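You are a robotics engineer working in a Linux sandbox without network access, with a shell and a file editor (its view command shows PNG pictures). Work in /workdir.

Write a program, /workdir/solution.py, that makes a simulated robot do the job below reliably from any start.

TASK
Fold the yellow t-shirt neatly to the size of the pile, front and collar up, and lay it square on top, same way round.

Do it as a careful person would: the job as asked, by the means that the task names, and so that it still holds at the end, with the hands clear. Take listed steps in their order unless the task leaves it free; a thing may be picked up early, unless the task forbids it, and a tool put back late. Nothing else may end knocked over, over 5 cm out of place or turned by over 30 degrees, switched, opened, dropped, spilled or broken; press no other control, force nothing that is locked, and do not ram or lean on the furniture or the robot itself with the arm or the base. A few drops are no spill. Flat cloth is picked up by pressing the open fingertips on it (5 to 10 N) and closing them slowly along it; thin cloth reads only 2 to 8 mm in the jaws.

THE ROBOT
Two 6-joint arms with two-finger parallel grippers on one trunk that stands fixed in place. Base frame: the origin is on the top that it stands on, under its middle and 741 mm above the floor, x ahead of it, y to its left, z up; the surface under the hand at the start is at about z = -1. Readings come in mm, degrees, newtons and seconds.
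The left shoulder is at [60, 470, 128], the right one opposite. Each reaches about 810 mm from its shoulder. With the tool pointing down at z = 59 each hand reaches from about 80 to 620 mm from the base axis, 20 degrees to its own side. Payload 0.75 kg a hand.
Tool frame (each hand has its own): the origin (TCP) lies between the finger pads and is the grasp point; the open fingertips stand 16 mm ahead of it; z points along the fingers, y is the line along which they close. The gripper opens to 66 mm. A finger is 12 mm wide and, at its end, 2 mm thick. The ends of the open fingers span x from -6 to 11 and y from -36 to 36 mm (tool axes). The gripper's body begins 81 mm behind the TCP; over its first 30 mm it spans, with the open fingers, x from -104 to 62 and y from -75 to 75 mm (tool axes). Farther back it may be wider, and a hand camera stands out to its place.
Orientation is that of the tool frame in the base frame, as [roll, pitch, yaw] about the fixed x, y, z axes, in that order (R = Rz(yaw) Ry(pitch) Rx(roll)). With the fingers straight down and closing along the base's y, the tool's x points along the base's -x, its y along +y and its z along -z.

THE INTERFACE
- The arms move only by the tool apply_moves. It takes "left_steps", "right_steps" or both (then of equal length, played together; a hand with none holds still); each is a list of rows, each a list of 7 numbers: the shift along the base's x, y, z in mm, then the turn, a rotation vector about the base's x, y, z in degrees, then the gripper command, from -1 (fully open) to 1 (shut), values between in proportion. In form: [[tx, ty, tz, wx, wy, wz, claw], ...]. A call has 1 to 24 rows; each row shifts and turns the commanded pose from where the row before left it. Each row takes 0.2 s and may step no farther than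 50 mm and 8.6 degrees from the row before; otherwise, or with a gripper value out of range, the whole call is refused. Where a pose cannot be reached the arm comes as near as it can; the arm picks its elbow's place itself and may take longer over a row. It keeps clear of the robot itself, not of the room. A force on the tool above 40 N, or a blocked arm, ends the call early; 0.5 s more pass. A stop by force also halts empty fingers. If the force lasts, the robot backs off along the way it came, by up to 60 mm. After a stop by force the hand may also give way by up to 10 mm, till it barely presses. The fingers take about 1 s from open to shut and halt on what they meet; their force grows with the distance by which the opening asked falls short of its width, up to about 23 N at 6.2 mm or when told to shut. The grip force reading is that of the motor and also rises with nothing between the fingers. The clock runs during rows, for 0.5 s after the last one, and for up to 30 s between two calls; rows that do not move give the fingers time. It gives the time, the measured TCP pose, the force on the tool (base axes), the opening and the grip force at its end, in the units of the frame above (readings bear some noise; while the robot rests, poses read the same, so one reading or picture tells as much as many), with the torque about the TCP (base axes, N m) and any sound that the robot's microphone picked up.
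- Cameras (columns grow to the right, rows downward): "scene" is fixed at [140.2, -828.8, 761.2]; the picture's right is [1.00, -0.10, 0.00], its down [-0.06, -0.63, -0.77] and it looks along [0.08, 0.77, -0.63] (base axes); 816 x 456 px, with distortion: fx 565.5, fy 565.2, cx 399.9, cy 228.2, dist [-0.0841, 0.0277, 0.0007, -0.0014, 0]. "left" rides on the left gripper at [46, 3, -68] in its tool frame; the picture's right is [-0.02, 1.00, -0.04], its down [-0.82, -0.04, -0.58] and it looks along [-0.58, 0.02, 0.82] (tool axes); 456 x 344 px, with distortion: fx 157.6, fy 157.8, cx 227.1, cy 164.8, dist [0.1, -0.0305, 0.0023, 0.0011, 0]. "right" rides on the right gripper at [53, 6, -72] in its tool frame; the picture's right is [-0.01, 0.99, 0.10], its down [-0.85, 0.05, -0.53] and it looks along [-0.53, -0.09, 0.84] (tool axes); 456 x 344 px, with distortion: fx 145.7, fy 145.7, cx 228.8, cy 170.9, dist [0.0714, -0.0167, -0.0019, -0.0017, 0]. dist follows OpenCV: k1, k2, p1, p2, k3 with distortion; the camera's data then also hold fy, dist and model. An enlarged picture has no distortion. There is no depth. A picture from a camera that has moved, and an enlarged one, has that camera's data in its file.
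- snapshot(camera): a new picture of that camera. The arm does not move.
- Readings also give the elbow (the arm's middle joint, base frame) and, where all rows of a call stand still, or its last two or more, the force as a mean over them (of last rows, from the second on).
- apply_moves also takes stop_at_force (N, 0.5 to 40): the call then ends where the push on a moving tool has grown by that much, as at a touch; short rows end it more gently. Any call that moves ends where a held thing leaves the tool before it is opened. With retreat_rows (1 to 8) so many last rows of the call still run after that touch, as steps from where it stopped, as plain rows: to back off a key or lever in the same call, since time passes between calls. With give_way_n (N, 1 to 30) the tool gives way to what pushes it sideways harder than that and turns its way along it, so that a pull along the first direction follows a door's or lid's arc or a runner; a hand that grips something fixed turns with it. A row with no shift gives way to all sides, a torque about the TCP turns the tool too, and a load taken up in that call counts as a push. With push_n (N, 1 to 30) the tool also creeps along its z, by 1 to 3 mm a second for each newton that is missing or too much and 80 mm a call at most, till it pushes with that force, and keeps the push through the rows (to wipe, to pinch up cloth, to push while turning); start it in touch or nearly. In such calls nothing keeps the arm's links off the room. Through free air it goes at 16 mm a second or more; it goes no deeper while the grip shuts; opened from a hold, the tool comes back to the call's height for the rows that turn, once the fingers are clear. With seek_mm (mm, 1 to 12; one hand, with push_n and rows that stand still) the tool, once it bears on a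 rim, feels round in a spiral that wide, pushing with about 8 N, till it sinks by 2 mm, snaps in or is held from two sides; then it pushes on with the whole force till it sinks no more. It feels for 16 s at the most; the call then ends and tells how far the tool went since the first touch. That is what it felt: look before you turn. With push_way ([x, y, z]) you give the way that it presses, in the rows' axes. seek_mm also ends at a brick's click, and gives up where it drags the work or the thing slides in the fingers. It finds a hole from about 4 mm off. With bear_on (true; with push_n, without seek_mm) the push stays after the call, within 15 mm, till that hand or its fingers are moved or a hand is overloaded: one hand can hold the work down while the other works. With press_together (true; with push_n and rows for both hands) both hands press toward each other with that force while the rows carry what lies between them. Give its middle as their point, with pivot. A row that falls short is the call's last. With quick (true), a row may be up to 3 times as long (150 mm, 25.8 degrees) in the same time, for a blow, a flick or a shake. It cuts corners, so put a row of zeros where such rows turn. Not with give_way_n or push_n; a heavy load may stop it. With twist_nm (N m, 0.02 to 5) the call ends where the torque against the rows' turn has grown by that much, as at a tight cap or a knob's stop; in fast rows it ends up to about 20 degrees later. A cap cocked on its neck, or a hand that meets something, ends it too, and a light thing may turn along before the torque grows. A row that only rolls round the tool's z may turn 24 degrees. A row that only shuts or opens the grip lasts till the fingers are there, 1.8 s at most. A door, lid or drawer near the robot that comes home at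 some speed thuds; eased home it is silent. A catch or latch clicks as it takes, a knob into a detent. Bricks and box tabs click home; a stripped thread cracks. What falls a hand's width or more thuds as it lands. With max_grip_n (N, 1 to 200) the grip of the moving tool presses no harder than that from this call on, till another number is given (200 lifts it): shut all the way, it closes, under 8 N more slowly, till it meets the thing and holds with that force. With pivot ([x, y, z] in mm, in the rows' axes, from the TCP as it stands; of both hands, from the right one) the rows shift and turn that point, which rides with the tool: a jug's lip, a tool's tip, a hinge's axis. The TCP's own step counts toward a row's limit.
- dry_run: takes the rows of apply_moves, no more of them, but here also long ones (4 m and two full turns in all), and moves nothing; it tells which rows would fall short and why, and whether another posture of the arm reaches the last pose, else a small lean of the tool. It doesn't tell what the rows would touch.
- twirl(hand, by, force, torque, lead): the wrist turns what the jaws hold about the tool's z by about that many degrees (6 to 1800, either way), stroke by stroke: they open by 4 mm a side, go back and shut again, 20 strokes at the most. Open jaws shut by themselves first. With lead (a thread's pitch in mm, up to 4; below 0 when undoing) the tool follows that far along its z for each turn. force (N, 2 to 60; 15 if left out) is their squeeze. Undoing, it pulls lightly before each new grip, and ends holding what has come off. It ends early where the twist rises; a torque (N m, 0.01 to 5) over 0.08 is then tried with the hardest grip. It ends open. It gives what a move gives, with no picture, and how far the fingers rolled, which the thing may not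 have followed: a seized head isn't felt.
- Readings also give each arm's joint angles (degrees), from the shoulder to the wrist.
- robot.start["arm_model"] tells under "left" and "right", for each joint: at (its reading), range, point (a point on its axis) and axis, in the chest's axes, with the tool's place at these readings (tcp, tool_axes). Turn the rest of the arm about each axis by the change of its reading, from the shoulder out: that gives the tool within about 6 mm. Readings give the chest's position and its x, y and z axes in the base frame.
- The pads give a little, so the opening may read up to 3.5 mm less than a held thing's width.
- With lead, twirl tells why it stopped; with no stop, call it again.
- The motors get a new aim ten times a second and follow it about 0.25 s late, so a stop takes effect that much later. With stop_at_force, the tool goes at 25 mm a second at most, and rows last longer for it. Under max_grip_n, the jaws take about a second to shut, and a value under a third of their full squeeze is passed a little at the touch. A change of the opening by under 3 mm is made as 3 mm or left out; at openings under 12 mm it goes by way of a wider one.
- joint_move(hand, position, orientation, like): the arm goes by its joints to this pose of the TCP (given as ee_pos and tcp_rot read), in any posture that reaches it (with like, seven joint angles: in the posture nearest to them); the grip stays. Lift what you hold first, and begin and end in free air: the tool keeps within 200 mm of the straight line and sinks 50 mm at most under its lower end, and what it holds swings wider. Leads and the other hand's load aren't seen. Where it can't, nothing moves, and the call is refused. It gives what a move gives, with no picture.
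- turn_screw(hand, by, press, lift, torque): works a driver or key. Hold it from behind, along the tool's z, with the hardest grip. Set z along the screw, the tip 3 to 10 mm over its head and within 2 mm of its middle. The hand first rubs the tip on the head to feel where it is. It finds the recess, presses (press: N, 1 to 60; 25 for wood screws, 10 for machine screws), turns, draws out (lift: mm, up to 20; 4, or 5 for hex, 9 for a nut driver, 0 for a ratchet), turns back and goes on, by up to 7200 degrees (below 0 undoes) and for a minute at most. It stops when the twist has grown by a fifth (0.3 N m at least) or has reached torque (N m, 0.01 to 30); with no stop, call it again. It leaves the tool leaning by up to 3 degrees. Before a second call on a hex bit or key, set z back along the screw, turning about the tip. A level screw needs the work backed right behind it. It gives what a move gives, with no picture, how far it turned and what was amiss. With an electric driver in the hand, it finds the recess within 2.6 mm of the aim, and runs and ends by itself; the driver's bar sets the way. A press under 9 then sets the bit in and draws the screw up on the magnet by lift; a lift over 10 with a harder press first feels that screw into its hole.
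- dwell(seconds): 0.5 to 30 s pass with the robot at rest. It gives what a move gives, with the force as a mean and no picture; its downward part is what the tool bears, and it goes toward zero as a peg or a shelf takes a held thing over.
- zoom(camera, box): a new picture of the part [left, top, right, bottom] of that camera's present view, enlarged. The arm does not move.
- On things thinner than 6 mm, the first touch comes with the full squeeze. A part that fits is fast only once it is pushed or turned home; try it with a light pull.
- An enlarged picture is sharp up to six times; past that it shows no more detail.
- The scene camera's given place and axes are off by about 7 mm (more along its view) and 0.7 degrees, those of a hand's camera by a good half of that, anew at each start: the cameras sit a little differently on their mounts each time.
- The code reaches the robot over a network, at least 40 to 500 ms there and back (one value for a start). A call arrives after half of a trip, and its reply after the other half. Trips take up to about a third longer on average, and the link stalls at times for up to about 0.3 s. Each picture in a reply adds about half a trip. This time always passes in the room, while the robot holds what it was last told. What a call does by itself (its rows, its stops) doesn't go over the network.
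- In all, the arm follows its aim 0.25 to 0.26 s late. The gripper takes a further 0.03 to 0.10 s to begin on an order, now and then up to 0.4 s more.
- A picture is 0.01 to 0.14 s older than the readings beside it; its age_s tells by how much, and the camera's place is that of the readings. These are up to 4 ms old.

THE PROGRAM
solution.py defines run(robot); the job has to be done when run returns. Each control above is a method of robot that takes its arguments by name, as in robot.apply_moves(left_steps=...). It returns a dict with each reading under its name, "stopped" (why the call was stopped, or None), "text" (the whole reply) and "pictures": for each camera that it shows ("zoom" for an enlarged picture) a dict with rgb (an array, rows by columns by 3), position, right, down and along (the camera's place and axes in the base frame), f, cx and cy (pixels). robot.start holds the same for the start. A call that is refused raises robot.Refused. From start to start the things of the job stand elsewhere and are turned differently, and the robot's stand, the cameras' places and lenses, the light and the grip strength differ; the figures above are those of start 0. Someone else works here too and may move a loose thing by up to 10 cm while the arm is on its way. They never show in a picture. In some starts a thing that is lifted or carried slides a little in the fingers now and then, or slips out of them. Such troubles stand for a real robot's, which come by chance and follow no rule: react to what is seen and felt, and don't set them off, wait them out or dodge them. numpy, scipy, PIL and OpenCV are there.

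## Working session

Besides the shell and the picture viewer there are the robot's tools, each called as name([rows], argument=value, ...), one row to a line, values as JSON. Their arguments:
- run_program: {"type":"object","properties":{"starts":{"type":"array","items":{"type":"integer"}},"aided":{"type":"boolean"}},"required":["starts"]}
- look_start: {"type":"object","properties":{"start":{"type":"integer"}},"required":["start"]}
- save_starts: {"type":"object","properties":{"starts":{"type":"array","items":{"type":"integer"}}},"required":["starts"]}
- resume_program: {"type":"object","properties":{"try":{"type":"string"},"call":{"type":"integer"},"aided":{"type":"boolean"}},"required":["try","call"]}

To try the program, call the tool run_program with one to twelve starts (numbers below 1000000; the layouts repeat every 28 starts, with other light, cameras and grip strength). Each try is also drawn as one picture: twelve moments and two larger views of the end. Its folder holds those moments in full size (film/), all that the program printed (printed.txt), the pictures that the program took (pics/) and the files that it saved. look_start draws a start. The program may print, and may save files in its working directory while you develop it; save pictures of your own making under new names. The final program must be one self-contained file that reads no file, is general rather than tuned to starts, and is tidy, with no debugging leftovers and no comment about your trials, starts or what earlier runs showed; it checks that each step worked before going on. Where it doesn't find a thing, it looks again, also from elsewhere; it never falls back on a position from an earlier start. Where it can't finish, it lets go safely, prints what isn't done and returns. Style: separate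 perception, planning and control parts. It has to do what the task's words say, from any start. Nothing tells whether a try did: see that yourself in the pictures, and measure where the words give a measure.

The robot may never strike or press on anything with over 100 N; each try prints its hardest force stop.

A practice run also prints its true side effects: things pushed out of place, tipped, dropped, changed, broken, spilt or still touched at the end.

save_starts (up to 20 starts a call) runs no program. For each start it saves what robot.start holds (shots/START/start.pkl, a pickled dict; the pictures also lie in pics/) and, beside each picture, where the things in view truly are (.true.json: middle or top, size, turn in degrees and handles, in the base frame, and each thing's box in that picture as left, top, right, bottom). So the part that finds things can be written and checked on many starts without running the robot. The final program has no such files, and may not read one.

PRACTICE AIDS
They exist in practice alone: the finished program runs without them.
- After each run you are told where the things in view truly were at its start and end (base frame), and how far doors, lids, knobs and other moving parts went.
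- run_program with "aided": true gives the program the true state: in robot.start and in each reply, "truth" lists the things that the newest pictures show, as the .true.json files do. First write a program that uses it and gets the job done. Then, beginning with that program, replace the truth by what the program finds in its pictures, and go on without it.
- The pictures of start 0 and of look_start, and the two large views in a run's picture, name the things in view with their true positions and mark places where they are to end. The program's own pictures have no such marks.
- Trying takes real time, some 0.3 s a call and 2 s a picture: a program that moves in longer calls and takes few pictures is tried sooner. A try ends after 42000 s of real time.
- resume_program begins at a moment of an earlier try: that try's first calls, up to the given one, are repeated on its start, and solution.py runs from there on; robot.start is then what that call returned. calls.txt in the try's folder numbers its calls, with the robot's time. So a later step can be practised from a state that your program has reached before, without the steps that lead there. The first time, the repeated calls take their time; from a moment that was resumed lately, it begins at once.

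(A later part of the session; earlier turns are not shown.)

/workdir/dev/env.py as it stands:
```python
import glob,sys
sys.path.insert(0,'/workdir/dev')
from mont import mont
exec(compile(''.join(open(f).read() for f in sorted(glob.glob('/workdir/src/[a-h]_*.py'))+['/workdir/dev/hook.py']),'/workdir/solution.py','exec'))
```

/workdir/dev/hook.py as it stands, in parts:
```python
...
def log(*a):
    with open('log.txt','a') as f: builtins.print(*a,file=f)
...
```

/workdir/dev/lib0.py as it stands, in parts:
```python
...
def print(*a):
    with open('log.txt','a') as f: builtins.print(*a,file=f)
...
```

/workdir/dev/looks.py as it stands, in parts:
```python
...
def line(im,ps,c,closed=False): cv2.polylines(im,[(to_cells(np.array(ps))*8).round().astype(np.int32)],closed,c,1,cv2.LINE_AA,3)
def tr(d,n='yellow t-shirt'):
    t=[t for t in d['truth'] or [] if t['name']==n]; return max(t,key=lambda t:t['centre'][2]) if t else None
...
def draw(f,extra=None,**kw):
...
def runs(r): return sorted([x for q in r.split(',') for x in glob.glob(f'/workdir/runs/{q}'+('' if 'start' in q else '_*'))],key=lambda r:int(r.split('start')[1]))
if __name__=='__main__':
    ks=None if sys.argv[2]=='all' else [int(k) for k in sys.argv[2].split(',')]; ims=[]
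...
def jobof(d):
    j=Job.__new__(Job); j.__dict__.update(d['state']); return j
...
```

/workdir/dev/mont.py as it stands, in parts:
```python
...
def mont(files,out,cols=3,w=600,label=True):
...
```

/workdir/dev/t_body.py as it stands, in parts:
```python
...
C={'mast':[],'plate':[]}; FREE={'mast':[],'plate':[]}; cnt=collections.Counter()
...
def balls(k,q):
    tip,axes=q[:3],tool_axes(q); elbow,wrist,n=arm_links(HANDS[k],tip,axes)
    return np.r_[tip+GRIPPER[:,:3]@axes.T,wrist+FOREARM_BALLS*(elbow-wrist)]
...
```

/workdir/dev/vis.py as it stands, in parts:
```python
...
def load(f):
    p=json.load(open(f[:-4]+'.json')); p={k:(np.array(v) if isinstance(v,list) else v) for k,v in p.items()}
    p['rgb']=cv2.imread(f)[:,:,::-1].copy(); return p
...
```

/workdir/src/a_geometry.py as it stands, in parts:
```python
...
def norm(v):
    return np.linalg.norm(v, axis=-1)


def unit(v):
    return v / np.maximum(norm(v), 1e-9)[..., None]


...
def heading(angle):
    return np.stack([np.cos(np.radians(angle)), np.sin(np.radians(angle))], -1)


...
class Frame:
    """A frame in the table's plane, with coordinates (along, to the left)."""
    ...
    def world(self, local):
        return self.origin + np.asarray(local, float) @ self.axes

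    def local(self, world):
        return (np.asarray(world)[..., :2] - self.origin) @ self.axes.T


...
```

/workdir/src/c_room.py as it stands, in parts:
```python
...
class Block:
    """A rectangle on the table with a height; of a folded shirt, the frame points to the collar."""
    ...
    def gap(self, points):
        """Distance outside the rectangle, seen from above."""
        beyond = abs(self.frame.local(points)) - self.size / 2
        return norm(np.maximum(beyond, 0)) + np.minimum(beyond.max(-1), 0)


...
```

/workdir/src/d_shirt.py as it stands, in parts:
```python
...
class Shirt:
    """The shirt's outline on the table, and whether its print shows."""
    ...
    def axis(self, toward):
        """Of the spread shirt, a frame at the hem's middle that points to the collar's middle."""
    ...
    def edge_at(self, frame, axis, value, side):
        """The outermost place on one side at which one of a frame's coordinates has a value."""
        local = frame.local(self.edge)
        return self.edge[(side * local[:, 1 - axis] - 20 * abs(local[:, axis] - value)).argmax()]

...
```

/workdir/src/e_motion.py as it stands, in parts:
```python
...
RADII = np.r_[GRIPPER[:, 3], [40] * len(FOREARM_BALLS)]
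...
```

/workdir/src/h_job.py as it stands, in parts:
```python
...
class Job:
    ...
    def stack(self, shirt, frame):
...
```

View /workdir/pics/m.png

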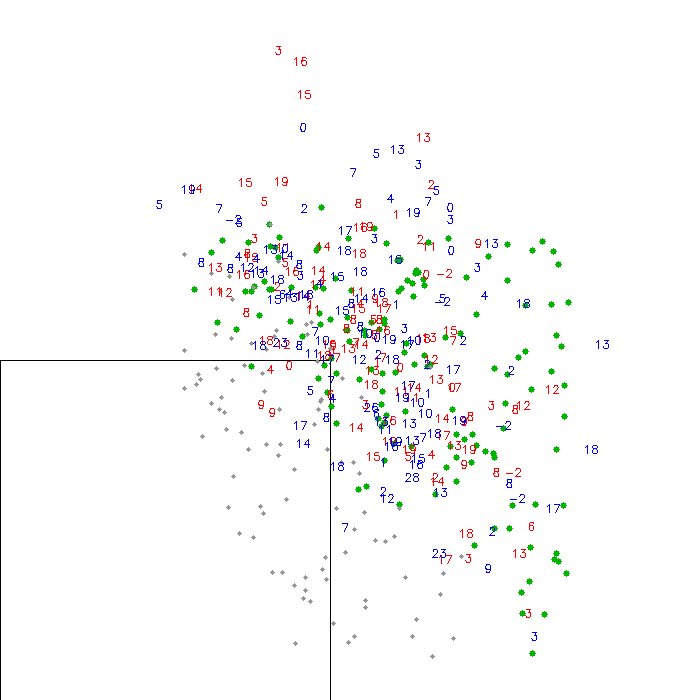

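```bash
cd /workdir/dev; cat > t_body2.py <<'EOF'
from t_body import *
B=np.array([balls(k,q) for k,q in C['plate']]); Fr=np.array([balls(k,q) for k,q in FREE['plate']])
def prism(beside,above): return np.where(np.minimum(beside,above)>0,np.hypot(beside,above),np.maximum(beside,above))
def gaps(m,B):
    xy=np.stack([B[...,0]-m[0],abs(B[...,1])-470],-1)
    return np.minimum(prism(norm(xy)-m[1],B[...,2]-m[2]),prism(norm(xy)-m[3],B[...,2]-m[4]))-RADII
for m0 in ([60,70,70,50,170],[60,110,50,70,170],[60,125,20,70,170]):
    r=least_squares(lambda m:np.r_[gaps(m,B).min(1),np.minimum(gaps(m,Fr).min(1),0)],m0,loss='soft_l1',f_scale=3); g=gaps(r.x,B)
    print(r.x,r.cost,np.percentile(g.min(1),[0,2,10,50,90,98,100]),np.bincount(g.argmin(1)),np.percentile(gaps(r.x,Fr).min(1),[0,10,50]))
print(np.percentile([q[2] for k,q in FREE['plate']],[0,10,50,90,100]))
for k,q in FREE['plate'][:25]: print(k,q)
print([t for w,k,P,t in D if w=='plate' and '(row' not in t][:5], collections.Counter([t[:25] for w,k,P,t in D if w=='plate' and not re.search(r'\(row (\d+): (.*?); short by ([\d.]+)',t)]))
EOF
python t_body2.py
```

```text
[ 73.5 103.7  80.7  48.2 147.5] 2677.0247776261112 [-24.3 -13.   -7.2   0.8   5.6   8.5   9.7] [36 45 70 63 31 21 51  0  3] [-13.9  -3.3  10.7]
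[ 73.3 103.9  80.5  47.3 154.8] 2696.0996783608543 [-24.3 -12.9  -7.3   0.8   5.7   8.5   9.9] [34 40 69 62 34 24 54  0  3] [-13.7  -3.2  10.8]
[ 69.8 125.7  16.5  81.  119.5] 5440.709561691274 [-27.  -19.5 -11.1   0.6  12.6  22.9  25.6] [52 47 20 23 62 51 56  0  6  3] [-30.5  -5.2  12.7]
[-5.  -5.  -5.  16.2 19.4]
1 [ 167.8 -379.1   16.2    0.4  -17.     4.7]
1 [ 156.  -296.    -5.    -0.3  -14.2  -51.1]
1 [ 167.6 -331.6   -5.   -11.8   -9.2  102.5]
1 [  95.5 -294.6   -5.   -23.2   -9.   148.8]
1 [ 186.2 -391.9   17.2    7.7  -11.2   11.6]
1 [ 175.2 -321.2   -5.    10.7   -3.5    8.6]
1 [ 150.2 -302.8   -5.    -3.8    8.6    5.8]
1 [ 145.5 -311.6    0.7   -5.9   -5.3  -68.3]
1 [ 199.1 -337.2   14.    -0.1    4.3  -64.3]
1 [ 131.4 -321.2   -5.    -3.6   -6.5  132.9]
1 [ 173.3 -369.7   12.6   -2.1  -12.8  139.8]
1 [ 182.8 -396.    16.4   -1.3  -20.5   56.6]
1 [  75.6 -305.7   -5.    -6.3  -16.5  -14.1]
1 [ 196.  -409.4   15.4  -22.1   -4.3  -22.8]
1 [ 187.5 -324.5   -5.    10.   -13.1   -3.2]
1 [ 170.3 -401.1    6.   -18.6  -14.7   19.5]
1 [ 185.6 -342.5   -5.    -5.6   -6.9    6.8]
1 [ 160.9 -307.1   -5.     3.   -13.3  -58.9]
1 [ 129.4 -318.    -5.   -16.8    3.1   46.7]
1 [ 194.4 -317.2   -5.    -0.5    0.1  158.6]
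1 [ 196.4 -302.6   -5.     6.1  -18.5   64.9]
1 [ 149.  -370.7    2.2    3.1  -21.4   59.7]
1 [ 111.4 -292.1   -5.    -2.4    0.4   53.2]
1 [  75.3 -298.3   -5.     8.4   -4.7   88.7]
1 [ 179.1 -290.4   -5.    12.1   -4.3  167.8]
['every row is in reach', 'every row is in reach', 'every row is in reach', 'every row is in reach', 'every row is in reach'] Counter({'every row is in reach': 145})
```

```bash
cd /workdir/dev; cat > t_x.py <<'EOF'
from looks import *
for s in list(range(30))+[56]:
    T=[]
    for f in glob.glob(f'/workdir/shots/{s}/pics/*.true.json'): T+=json.load(open(f))['things']
    p=max([t for t in T if t['name'].startswith('folded')],key=lambda t:t['centre'][2]); sh=[t for t in T if t['name'].startswith('yellow')]
    B=Block(Frame(np.array(p['centre'][:2]),heading(p['yaw']+90)),np.array([229.,189]),0)
    print(s,p['centre'],round(p['yaw']+90),p['size'],'base',B.gap(np.array([73,-470.])).round(),'mast',B.gap(np.array([0,0.])).round(),'shirt',sh and sh[0]['centre'])
EOF
python t_x.py; tail -5 ../runs/018_start1/printed.txt; tail -12 ../runs/018_start1/log.txt | cut -c1-160
```

```text
0 [99.0, -229.0, 51.0] -14 [189.0, 229.0, 21.0] base 146.0 mast 110.0 shirt [142.0, 112.0, 24.0]
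1 [247.0, -297.0, 46.0] -10 [189.0, 229.0, 21.0] base 109.0 mast 238.0 shirt [246.0, 58.0, 20.0]
2 [157.0, -200.0, 45.0] 21 [189.0, 229.0, 21.0] base 141.0 mast 148.0 shirt [176.0, 89.0, 18.0]
3 [192.0, -200.0, 42.0] 34 [189.0, 229.0, 21.0] base 149.0 mast 179.0 shirt [155.0, 106.0, 16.0]
4 [203.0, -224.0, 43.0] 14 [189.0, 229.0, 21.0] base 133.0 mast 174.0 shirt [239.0, 80.0, 17.0]
5 [158.0, -221.0, 46.0] 8 [189.0, 229.0, 21.0] base 140.0 mast 147.0 shirt [143.0, 124.0, 20.0]
6 [185.0, -263.0, 48.0] 1 [189.0, 229.0, 21.0] base 111.0 mast 184.0 shirt [73.0, 190.0, 22.0]
7 [121.0, -223.0, 48.0] -37 [189.0, 229.0, 21.0] base 132.0 mast 117.0 shirt [204.0, 181.0, 22.0]
8 [295.0, -275.0, 49.0] 25 [189.0, 229.0, 21.0] base 169.0 mast 282.0 shirt [247.0, 51.0, 22.0]
9 [114.0, -218.0, 48.0] 4 [189.0, 229.0, 21.0] base 154.0 mast 131.0 shirt [215.0, 191.0, 21.0]
10 [149.0, -265.0, 49.0] -11 [189.0, 229.0, 21.0] base 121.0 mast 160.0 shirt [188.0, 55.0, 23.0]
11 [226.0, -265.0, 45.0] 21 [189.0, 229.0, 21.0] base 110.0 mast 234.0 shirt [227.0, 139.0, 19.0]
12 [212.0, -247.0, 44.0] 37 [189.0, 229.0, 21.0] base 131.0 mast 230.0 shirt [101.0, 117.0, 17.0]
13 [249.0, -205.0, 47.0] -12 [189.0, 229.0, 21.0] base 201.0 mast 180.0 shirt [227.0, 161.0, 21.0]
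14 [104.0, -173.0, 49.0] -8 [189.0, 229.0, 21.0] base 204.0 mast 64.0 shirt [180.0, 159.0, 23.0]
15 [165.0, -234.0, 47.0] -6 [189.0, 229.0, 21.0] base 150.0 mast 142.0 shirt [197.0, 92.0, 20.0]
16 [276.0, -285.0, 48.0] 29 [189.0, 229.0, 21.0] base 153.0 mast 289.0 shirt [234.0, 15.0, 22.0]
17 [130.0, -203.0, 51.0] 24 [189.0, 229.0, 21.0] base 134.0 mast 144.0 shirt [182.0, 112.0, 24.0]
18 [224.0, -270.0, 51.0] 20 [189.0, 229.0, 21.0] base 105.0 mast 236.0 shirt [276.0, 110.0, 25.0]
19 [129.0, -225.0, 44.0] -22 [189.0, 229.0, 21.0] base 154.0 mast 111.0 shirt [207.0, 97.0, 18.0]
20 [137.0, -238.0, 48.0] 7 [189.0, 229.0, 21.0] base 128.0 mast 158.0 shirt [246.0, 130.0, 22.0]
21 [174.0, -245.0, 50.0] -16 [189.0, 229.0, 21.0] base 150.0 mast 152.0 shirt [197.0, 35.0, 23.0]
22 [156.0, -268.0, 48.0] -32 [189.0, 229.0, 21.0] base 121.0 mast 167.0 shirt [149.0, 177.0, 22.0]
23 [146.0, -253.0, 49.0] 14 [189.0, 229.0, 21.0] base 99.0 mast 186.0 shirt [155.0, 224.0, 23.0]
24 [260.0, -196.0, 51.0] 15 [189.0, 229.0, 21.0] base 183.0 mast 183.0 shirt [189.0, 131.0, 25.0]
25 [232.0, -228.0, 43.0] 10 [189.0, 229.0, 21.0] base 143.0 mast 186.0 shirt [129.0, 127.0, 17.0]
26 [249.0, -216.0, 49.0] -9 [189.0, 229.0, 21.0] base 185.0 mast 184.0 shirt [177.0, 155.0, 23.0]
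27 [128.0, -203.0, 46.0] -14 [189.0, 229.0, 21.0] base 178.0 mast 93.0 shirt [171.0, 41.0, 20.0]
28 [99.0, -229.0, 51.0] -14 [189.0, 229.0, 21.0] base 146.0 mast 110.0 shirt [142.0, 112.0, 24.0]
29 [248.0, -296.0, 46.0] -10 [189.0, 229.0, 21.0] base 111.0 mast 238.0 shirt [246.0, 58.0, 20.0]
56 [99.0, -229.0, 51.0] -14 [189.0, 229.0, 21.0] base 146.0 mast 110.0 shirt [142.0, 112.0, 24.0]
  #225 [13] t312 stack/trim/move 1 l [ 151 -201   72    2  -28   74] err [17.6  3.1 -5.7] F [3.3, -3.7, 4.8] op 4.8
  #226 [14] t313 stack/smooth_off/grip 1 l [ 151 -201   72    2  -28   74] err [ -0.2   2.9 -11.4] F [0.7, -4.8, 1.8] op 25.8
  #226 [14] t313 stack/smooth_off/grip 1 r [ 144 -363   70    0    0   82] err [-0.6  0.2  0.8] F [1.8, 0.7, 0.6] op 26.0
  #227 [18] t315 stack/smooth_off/move 5 l [ 122 -196  142    2  -31   71] err [ -0.7   3.5 -28.7] F [-0.2, -1.2, -3.2] op 25.8
  #227 [18] t315 stack/smooth_off/move 5 r [ 114 -359  140    0    0   82] err [-2.8 -1.4 -4.7] F [0.5, -0.1, -1.7] op 26.0
  #228 [17] t317 new/view_of_pile/move 9 l [270 450 360  16   0 -45] err [-0.5 -0.7 -2. ] F [-1.0, 0.2, -3.6] op 65.7
  #228 [17] t317 new/view_of_pile/move 9 r [ 287 -319  385    9   14  -46] err [-0.8  0.6 -4.9] F [-3.0, -0.7, -4.3] op 65.9
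  #230 [22] t320 new/view_of_pile/move 11 l [270 450 360  16   0 -45] err [-0.4 -1.   0.6] F [-1.2, -1.1, -2.3] op 65.7
  #230 [22] t320 new/view_of_pile/move 11 r [ 237 -236  391   14    8  134] err [-0.7 -0.2 -1.5] F [-1.0, -2.0, -2.7] op 65.9
SAVED 231 pile
  #232 [29] t324 <module>/run/move 12 l [270 450 360  16   0 -45] err [-0.1 -1.3  1.8] F [1.0, 0.5, 0.6] op 65.7
  #232 [29] t324 <module>/run/move 12 r [ 270 -450  360   16    0   45] err [-1.1  1.7  3.3] F [2.0, 0.2, 2.3] op 65.9
```

```bash
cd /workdir/dev; cat > flat.py <<'EOF'
# all looks that followed a hem lay
from looks import *
def flats(spec):
    for r in runs(spec):
        last=None
        for l in open(r+'/log.txt'):
            if l.startswith('LIFT'): last=l.split()[1]
            if l.startswith('SAVED') and 'look' in l:
                if last=='hem': yield r+'/%03d_look.pkl'%int(l.split()[1])
                last=None
if __name__=='__main__':
    ims=[]
    for f in flats(sys.argv[1]):
        d=pickle.load(open(f,'rb')); j=jobof(d); s=Shirt(d['views'],j.room)
        if s.printed: continue
        F,L=s.axis(j.place.along); t=tr(d)
        def ex(im,d,room): line(im,F.world([(0,0),(L,0)]),(0,0,255))
        ims.append(draw(f,ex,x=(40,580),y=(-140,400)))
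        print(f.split('runs/')[1][:-9],j.place.origin,'L %d'%L,'neck',t and F.local(np.array(t['neck'])).round(),'top',[int(F.local(s.edge_at(F,1,v,1))[0]) for v in(-130,-92,92,130)],'w',[int(F.local(s.edge_at(F,0,u,k))[1]) for u in (40,200) for k in(-1,1)],'span',F.local(s.edge)[:,1].min().round(),F.local(s.edge)[:,1].max().round(),int(s.area/1e3))
    mont(ims,'/workdir/pics/m.png',int(sys.argv[2]),int(sys.argv[3]))
EOF
python flat.py 019 5 300
```

```text
019_start0/122 [530. 120.] L 431 neck [425.  -7.] top [392, 406, 411, 391] w [-152, 153, -159, 155] span -194.0 231.0 138
019_start2/123 [510. 140.] L 400 neck [401.   1.] top [371, 384, 390, 374] w [-153, 152, -149, 146] span -179.0 192.0 123
019_start2/162 [510. 140.] L 398 neck [377.  -9.] top [375, 385, 389, 381] w [-153, 158, -161, 151] span -203.0 217.0 131
019_start2/198 [510. 140.] L 417 neck [405. -39.] top [387, 398, 397, 378] w [-157, 162, -173, 142] span -233.0 192.0 136
019_start3/140 [520. 140.] L 424 neck [423.   4.] top [365, 387, 411, 394] w [-154, 153, -157, 152] span -234.0 203.0 135
019_start4/121 [550. 110.] L 438 neck [438.  -0.] top [391, 408, 414, 388] w [-153, 154, -158, 156] span -230.0 226.0 142
019_start7/139 [550. 100.] L 436 neck [434.   2.] top [396, 414, 416, 401] w [-155, 157, -156, 159] span -239.0 245.0 148
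019_start11/136 [550. 100.] L 433 neck [436. -10.] top [388, 404, 410, 390] w [-149, 154, -164, 147] span -200.0 210.0 135
019_start13/122 [520. 140.] L 413 neck [410.   1.] top [374, 389, 388, 365] w [-152, 150, -157, 155] span -242.0 207.0 134
019_start14/202 [530. 140.] L 426 neck [442.  51.] top [358, 409, 426, 394] w [-151, 155, -131, 172] span -153.0 259.0 132
019_start16/137 [550.  80.] L 411 neck [413.  -5.] top [357, 375, 396, 381] w [-154, 156, -146, 156] span -186.0 235.0 131
019_start17/121 [500. 140.] L 412 neck [423.  63.] top [377, 389, 417, 400] w [-160, 153, -135, 173] span -182.0 225.0 133
019_start21/120 [550. 110.] L 439 neck [441.  -0.] top [398, 412, 417, 398] w [-157, 159, -160, 159] span -185.0 230.0 142
019_start24/120 [540. 120.] L 437 neck [439.  -2.] top [393, 412, 418, 399] w [-157, 159, -156, 155] span -232.0 198.0 141
```

View /workdir/pics/m.png

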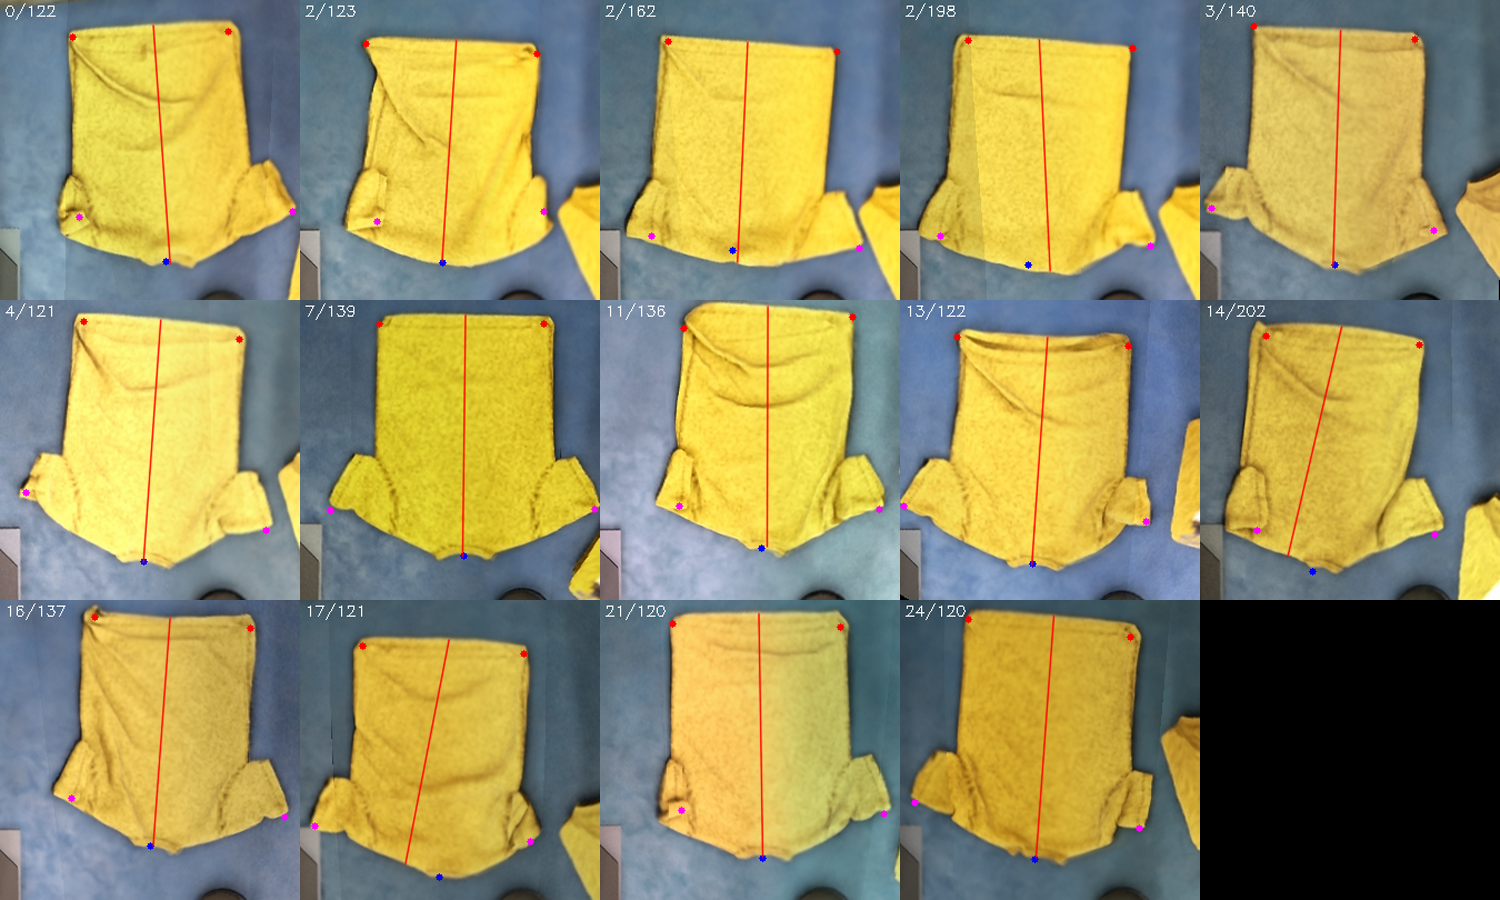

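```bash
cd /workdir/dev; cat > t_x.py <<'EOF'
from flat import *
def axis(self,toward,prior,mode):
    frame=Frame(self.centre,toward)
    for _ in range(2):
        hem=np.median([frame.local(self.edge_at(frame,1,v,-1))[0] for v in range(-80,81,20)])
        rungs=np.array([(self.edge_at(frame,0,hem+u,1)+self.edge_at(frame,0,hem+u,-1))/2 for u in range(40,211,10)])
        slope,mid=np.polyfit(*frame.local(rungs).T,1)
        frame=Frame(frame.world((hem,mid+slope*hem)),unit([1,slope]@frame.axes))
    along,across=frame.local(self.edge).T
    steps=np.arange(-160,161,2); top=np.where(abs(across-steps[:,None])<2,along,0).max(1)
    top_at=lambda o:np.interp(o,steps,top)
    if mode==0:
        neck,half=np.mgrid[-25:26,40:56].reshape(2,-1); points=top_at(neck-half)+top_at(neck+half)
        best=(points-top_at(neck)-(top_at(neck-half-20)+top_at(neck+half+20))/2-prior*neck**2).argmax(); n=neck[best]
    else:
        neck=np.arange(-30,31); o=np.arange(10,mode,4); dif=top_at(neck[:,None]+o)-top_at(neck[:,None]-o)+2*o*neck[:,None]/430
        n=neck[((dif**2).mean(1)+prior*neck**2).argmin()]
    return frame,n
S=[]
for f in flats('019,015,016,017'):
    d=pickle.load(open(f,'rb')); j=jobof(d); s=Shirt(d['views'],j.room)
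    if not s.printed and tr(d) and s.area>1.2e5: S.append((s,j.place.along,np.array(tr(d)['neck'])))
for mode,prior in ((0,9),(0,0),(0,0.01),(0,0.03),(70,0),(70,.02),(90,0),(90,.02),(90,.1),(120,0),(120,.02),(120,.1),(120,.3)):
    E=[]
    for s,a,t in S: F,n=axis(s,a,prior,mode); E.append(F.local(t)[1]-n)
    print(mode,prior,np.round(E).astype(int),np.sqrt(np.mean(np.square(E))).round(1))
EOF
python t_x.py
```

```text
0 9 [ -2   9   5   0   8   4   0  14   3  -6 -16   7   1   0] 7.2
0 0 [ -6 -11 -10 -25   4  -1   1  -6   1  19  -8 -18  -2  -2] 10.9
0 0.01 [ -6   1   3 -14   4  -1   1  -2   1 -12  -8  -3  -1  -2] 5.7
0 0.03 [ -6   5   3 -11   4  -1   1   6   1 -12  -8   4   0  -2] 5.7
70 0 [-32 -21  35  30 -22  -7   1 -16  -1 -18 -38 -23  -3 -30] 23.2
70 0.02 [-11 -13   2  18 -22  -7   1 -16   0 -18 -37 -23  -2 -17] 16.7
90 0 [-32 -21  35 -30 -22  -9   1 -16   0 -17 -40 -23  -3 -21] 22.6
90 0.02 [-13 -13   0 -30 -22  -7   1 -16   0 -17 -39 -23  -3 -17] 18.1
90 0.1 [-11   3   4  -4 -20  -6   1 -13   0 -14 -33 -18  -3 -11] 13.3
120 0 [-17 -18  35 -30 -22  -7   0 -16   1 -14 -46 -23  -4 -19] 21.8
120 0.02 [-15  -9   1 -28 -22  -6   0 -16   1 -14 -43 -23  -4 -17] 18.3
120 0.1 [-11   2   4  -4 -22  -4   0 -11   1 -11 -36 -17  -3 -11] 13.5
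120 0.3 [ -8   6   5  -1 -12  -2   0  -3   2  -9 -27  -9  -2  -4] 9.1
```

```bash
cd /workdir/dev; for s in 0 4 7 13 16; do echo == $s; awk '/^LIFT hem/{buf=""} {buf=buf"\n"$0} /^READY/{last=buf} END{print last}' ../runs/019_start$s/log.txt | grep -E "spread/|press/send|pinch/press/s" | grep -v approach | cut -c1-150 | sed -E 's/\[[0-9]+\] t[0-9]+//; s/[a-z_]+\/[a-z_]+\///' | tail -n +1; done | cut -c1-120 | awk 'NR<75'
```

```text
== 0
  #112  move 19 l [ 95 255 434   3 -17 -90] err [ 0.  -3.   1.6] F [-0.7, 0.0, 0.9] op 2.0
  #112  move 19 r [ 95 -15 434   5  34 -67] err [ 0.6  5.3 -1.1] F [1.0, 3.4, 3.5] op 2.4
  #113  move 1 l [ 95 265 434   3 -17 -90] err [-1.4 -3.9  1.3] F [-0.6, -2.1, 3.9] op 2.0
  #113  move 1 r [ 95 -25 434   3  32 -67] err [ 0.   8.5 -5.7] F [0.2, 2.5, 1.1] op 2.4
  #114  move 18 l [505 265  13   8   1 -90] err [-9.9 -0.7 -4.2] F [-4.8, 2.7, 1.0] op 2.0
  #114  move 18 r [505 -25  13   9   9 -90] err [-2.8 -0.2  0.7] F [-1.9, -1.0, 0.8] op 2.4
  #115  grip 1 l [505 265  13   8   1 -90] err [-9.  -1.3 -4.5] F [2.1, -0.9, 0.9] op 16.0
  #115  grip 1 r [505 -25  13   9   9 -90] err [-2.7 -0.1 -4.6] F [3.3, 2.9, 1.3] op 15.6
  #116  move 5 l [533 276  83  22   2 -90] err [ -6.8   3.9 -18.1] F [-0.4, 0.2, -2.2] op 16.0
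  #116  move 5 r [533 -36  83  14  14 -90] err [ -2.8  -3.3 -26. ] F [0.7, 1.1, -1.9] op 15.6
== 4
  #111  move 20 l [107 288 443   5 -20 -95] err [ 0.8 -3.7  3.6] F [-0.3, -1.9, 3.9] op 1.9
  #111  move 20 r [ 83  12 443   4  40 -66] err [ 2.1  4.9 -2.2] F [1.1, -4.1, -3.8] op 1.9
  #112  move 1 l [108 298 443   6 -20 -95] err [ 0.2 -4.   3. ] F [-0.9, -1.9, 3.2] op 1.9
  #112  move 1 r [ 82   2 443   2  38 -66] err [-0.5  8.  -4. ] F [-0.6, -3.0, -4.5] op 1.9
  #113  move 20 l [538 260   7   0   0 -95] err [-8.7 -4.3 -3.7] F [-6.4, 1.4, -0.5] op 1.9
  #113  move 20 r [512 -36   7   8   8 -95] err [-5.2  1.  -5.5] F [-1.0, 0.2, 0.5] op 1.9
  #114  grip 1 l [538 260   7   0   0 -95] err [-7.9 -3.2 -3.7] F [-3.6, 0.7, 1.1] op 16.0
  #114  grip 1 r [512 -36   7   8   8 -95] err [-5.1  0.5 -5.1] F [-7.7, -5.7, -0.3] op 15.8
  #115  move 5 l [567 269  77   0   0 -95] err [ -5.5  -3.  -17.2] F [-2.6, 0.3, -1.9] op 16.0
  #115  move 5 r [539 -49  77  13  12 -95] err [ -3.8  -1.4 -24.1] F [3.2, 2.7, -1.5] op 15.8
== 7
  #129  move 20 l [ 95 237 435   2 -16 -90] err [-0.3 -6.9  4. ] F [0.7, -2.8, 3.3] op 2.2
  #129  move 20 r [ 95 -37 435   3  30 -68] err [ 4.3  4.  -7.5] F [0.2, -2.6, -5.7] op 2.3
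  #130  move 1 l [ 95 245 435   3 -17 -90] err [-1.5 -6.2  5.1] F [-0.6, -1.4, 2.6] op 2.2
  #130  move 1 r [ 95 -45 435   2  29 -68] err [ 3.1  6.2 -9. ] F [-0.5, -0.1, -2.3] op 2.3
  #131  move 18 l [525 245  12   0   0 -90] err [-9.5 -5.8 -3.1] F [-4.7, 1.4, 1.3] op 2.2
  #131  move 18 r [525 -45  12   9   8 -90] err [-4.2  0.7 -6.3] F [-4.1, -3.7, 1.2] op 2.2
  #132  grip 1 l [525 245  12   0   0 -90] err [-9.9 -5.6 -3.6] F [-4.9, 1.8, 0.9] op 16.2
  #132  grip 1 r [525 -45  12   9   8 -90] err [-3.1  0.6 -6.3] F [-1.4, -0.9, 1.0] op 16.2
  #133  move 5 l [553 256  82   0   0 -90] err [ -8.5  -3.2 -18.1] F [0.6, -0.1, -2.8] op 16.2
  #133  move 5 r [553 -56  82  15  13 -90] err [ -4.1  -0.3 -24.2] F [5.8, 4.4, -0.2] op 16.2
== 13
  #111  move 23 l [106 286 427   4 -16 -95] err [-0.9 -4.1  4.4] F [0.1, -1.3, 3.2] op 2.6
  #111  move 23 r [ 84  26 427   4  39 -66] err [ 0.1  3.8 -5. ] F [0.4, -1.0, -1.8] op 3.4
  #112  move 1 l [107 296 427   5 -17 -95] err [-2.3 -4.3  4.8] F [-0.8, -2.6, 3.0] op 2.6
  #112  move 1 r [ 83  16 427   2  37 -66] err [-4.5  8.  -7.4] F [-0.7, 5.4, 5.4] op 3.4
  #113  move 1 l [108 299 427   5 -17 -95] err [-1.  -5.4  5.1] F [-1.3, -1.3, 2.8] op 2.6
  #113  move 1 r [ 82  12 427   2  36 -66] err [-2.9  6.7 -7.9] F [-0.9, -3.5, -4.6] op 3.4
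  #114  move 18 l [508 286  10   0   0 -95] err [-7.8 -3.8 -1.9] F [-5.3, 0.4, 1.2] op 2.6
  #114  move 18 r [483  -1  10  10   8 -95] err [-7.9  3.  -2.7] F [0.7, 2.2, 1.9] op 3.2
  #115  grip 1 l [508 286  10   0   0 -95] err [-6.8 -1.6 -2.6] F [-3.1, 1.0, 0.0] op 15.7
  #115  grip 1 r [483  -1  10  10   8 -95] err [-6.8 -0.2 -6.6] F [-4.5, -4.2, 0.1] op 16.3
  #116  move 5 l [536 296  80   7   1 -95] err [ -8.4  -0.4 -16.1] F [0.5, 0.1, -2.1] op 15.7
  #116  move 5 r [510 -14  80  14  13 -95] err [ -5.6  -2.7 -26.2] F [0.8, 0.6, -2.2] op 16.2
== 16
  #127  move 21 l [ 95 215 437   3 -16 -90] err [ 0.1 -0.9  0.4] F [0.6, -3.1, 4.3] op 3.2
  #127  move 21 r [ 95 -55 437  11  27 -68] err [-0.6  4.3  0.3] F [0.0, -4.2, -6.1] op 2.0
  #128  move 1 l [ 95 224 437   3 -16 -90] err [-1.7 -2.4  0.8] F [0.3, -1.6, 2.6] op 3.2
  #128  move 1 r [ 95 -64 437  10  26 -68] err [-2.3  8.7 -3.7] F [0.5, 4.8, 6.2] op 2.0
  #129  move 18 l [525 224  12   0   0 -90] err [-11.3   0.1  -3.7] F [-6.3, 3.1, 1.6] op 3.2
  #129  move 18 r [525 -64  12   7   6 -90] err [-8.7  1.  -3.8] F [-5.5, -3.7, 1.1] op 2.0
  #130  grip 1 l [525 224  12   0   0 -90] err [-10.5   1.   -4.4] F [-5.6, 2.6, 0.2] op 16.2
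  #130  grip 1 r [525 -64  12   7   6 -90] err [-8.6  1.5 -3.9] F [2.2, 2.6, 0.1] op 16.2
  #131  move 5 l [553 235  82   0   0 -90] err [ -9.7   0.9 -22.2] F [-0.1, -0.8, -1.4] op 16.2
  #131  move 5 r [553 -75  82  13  11 -90] err [ -5.   -2.4 -21.6] F [5.4, 3.1, -1.3] op 16.2
```

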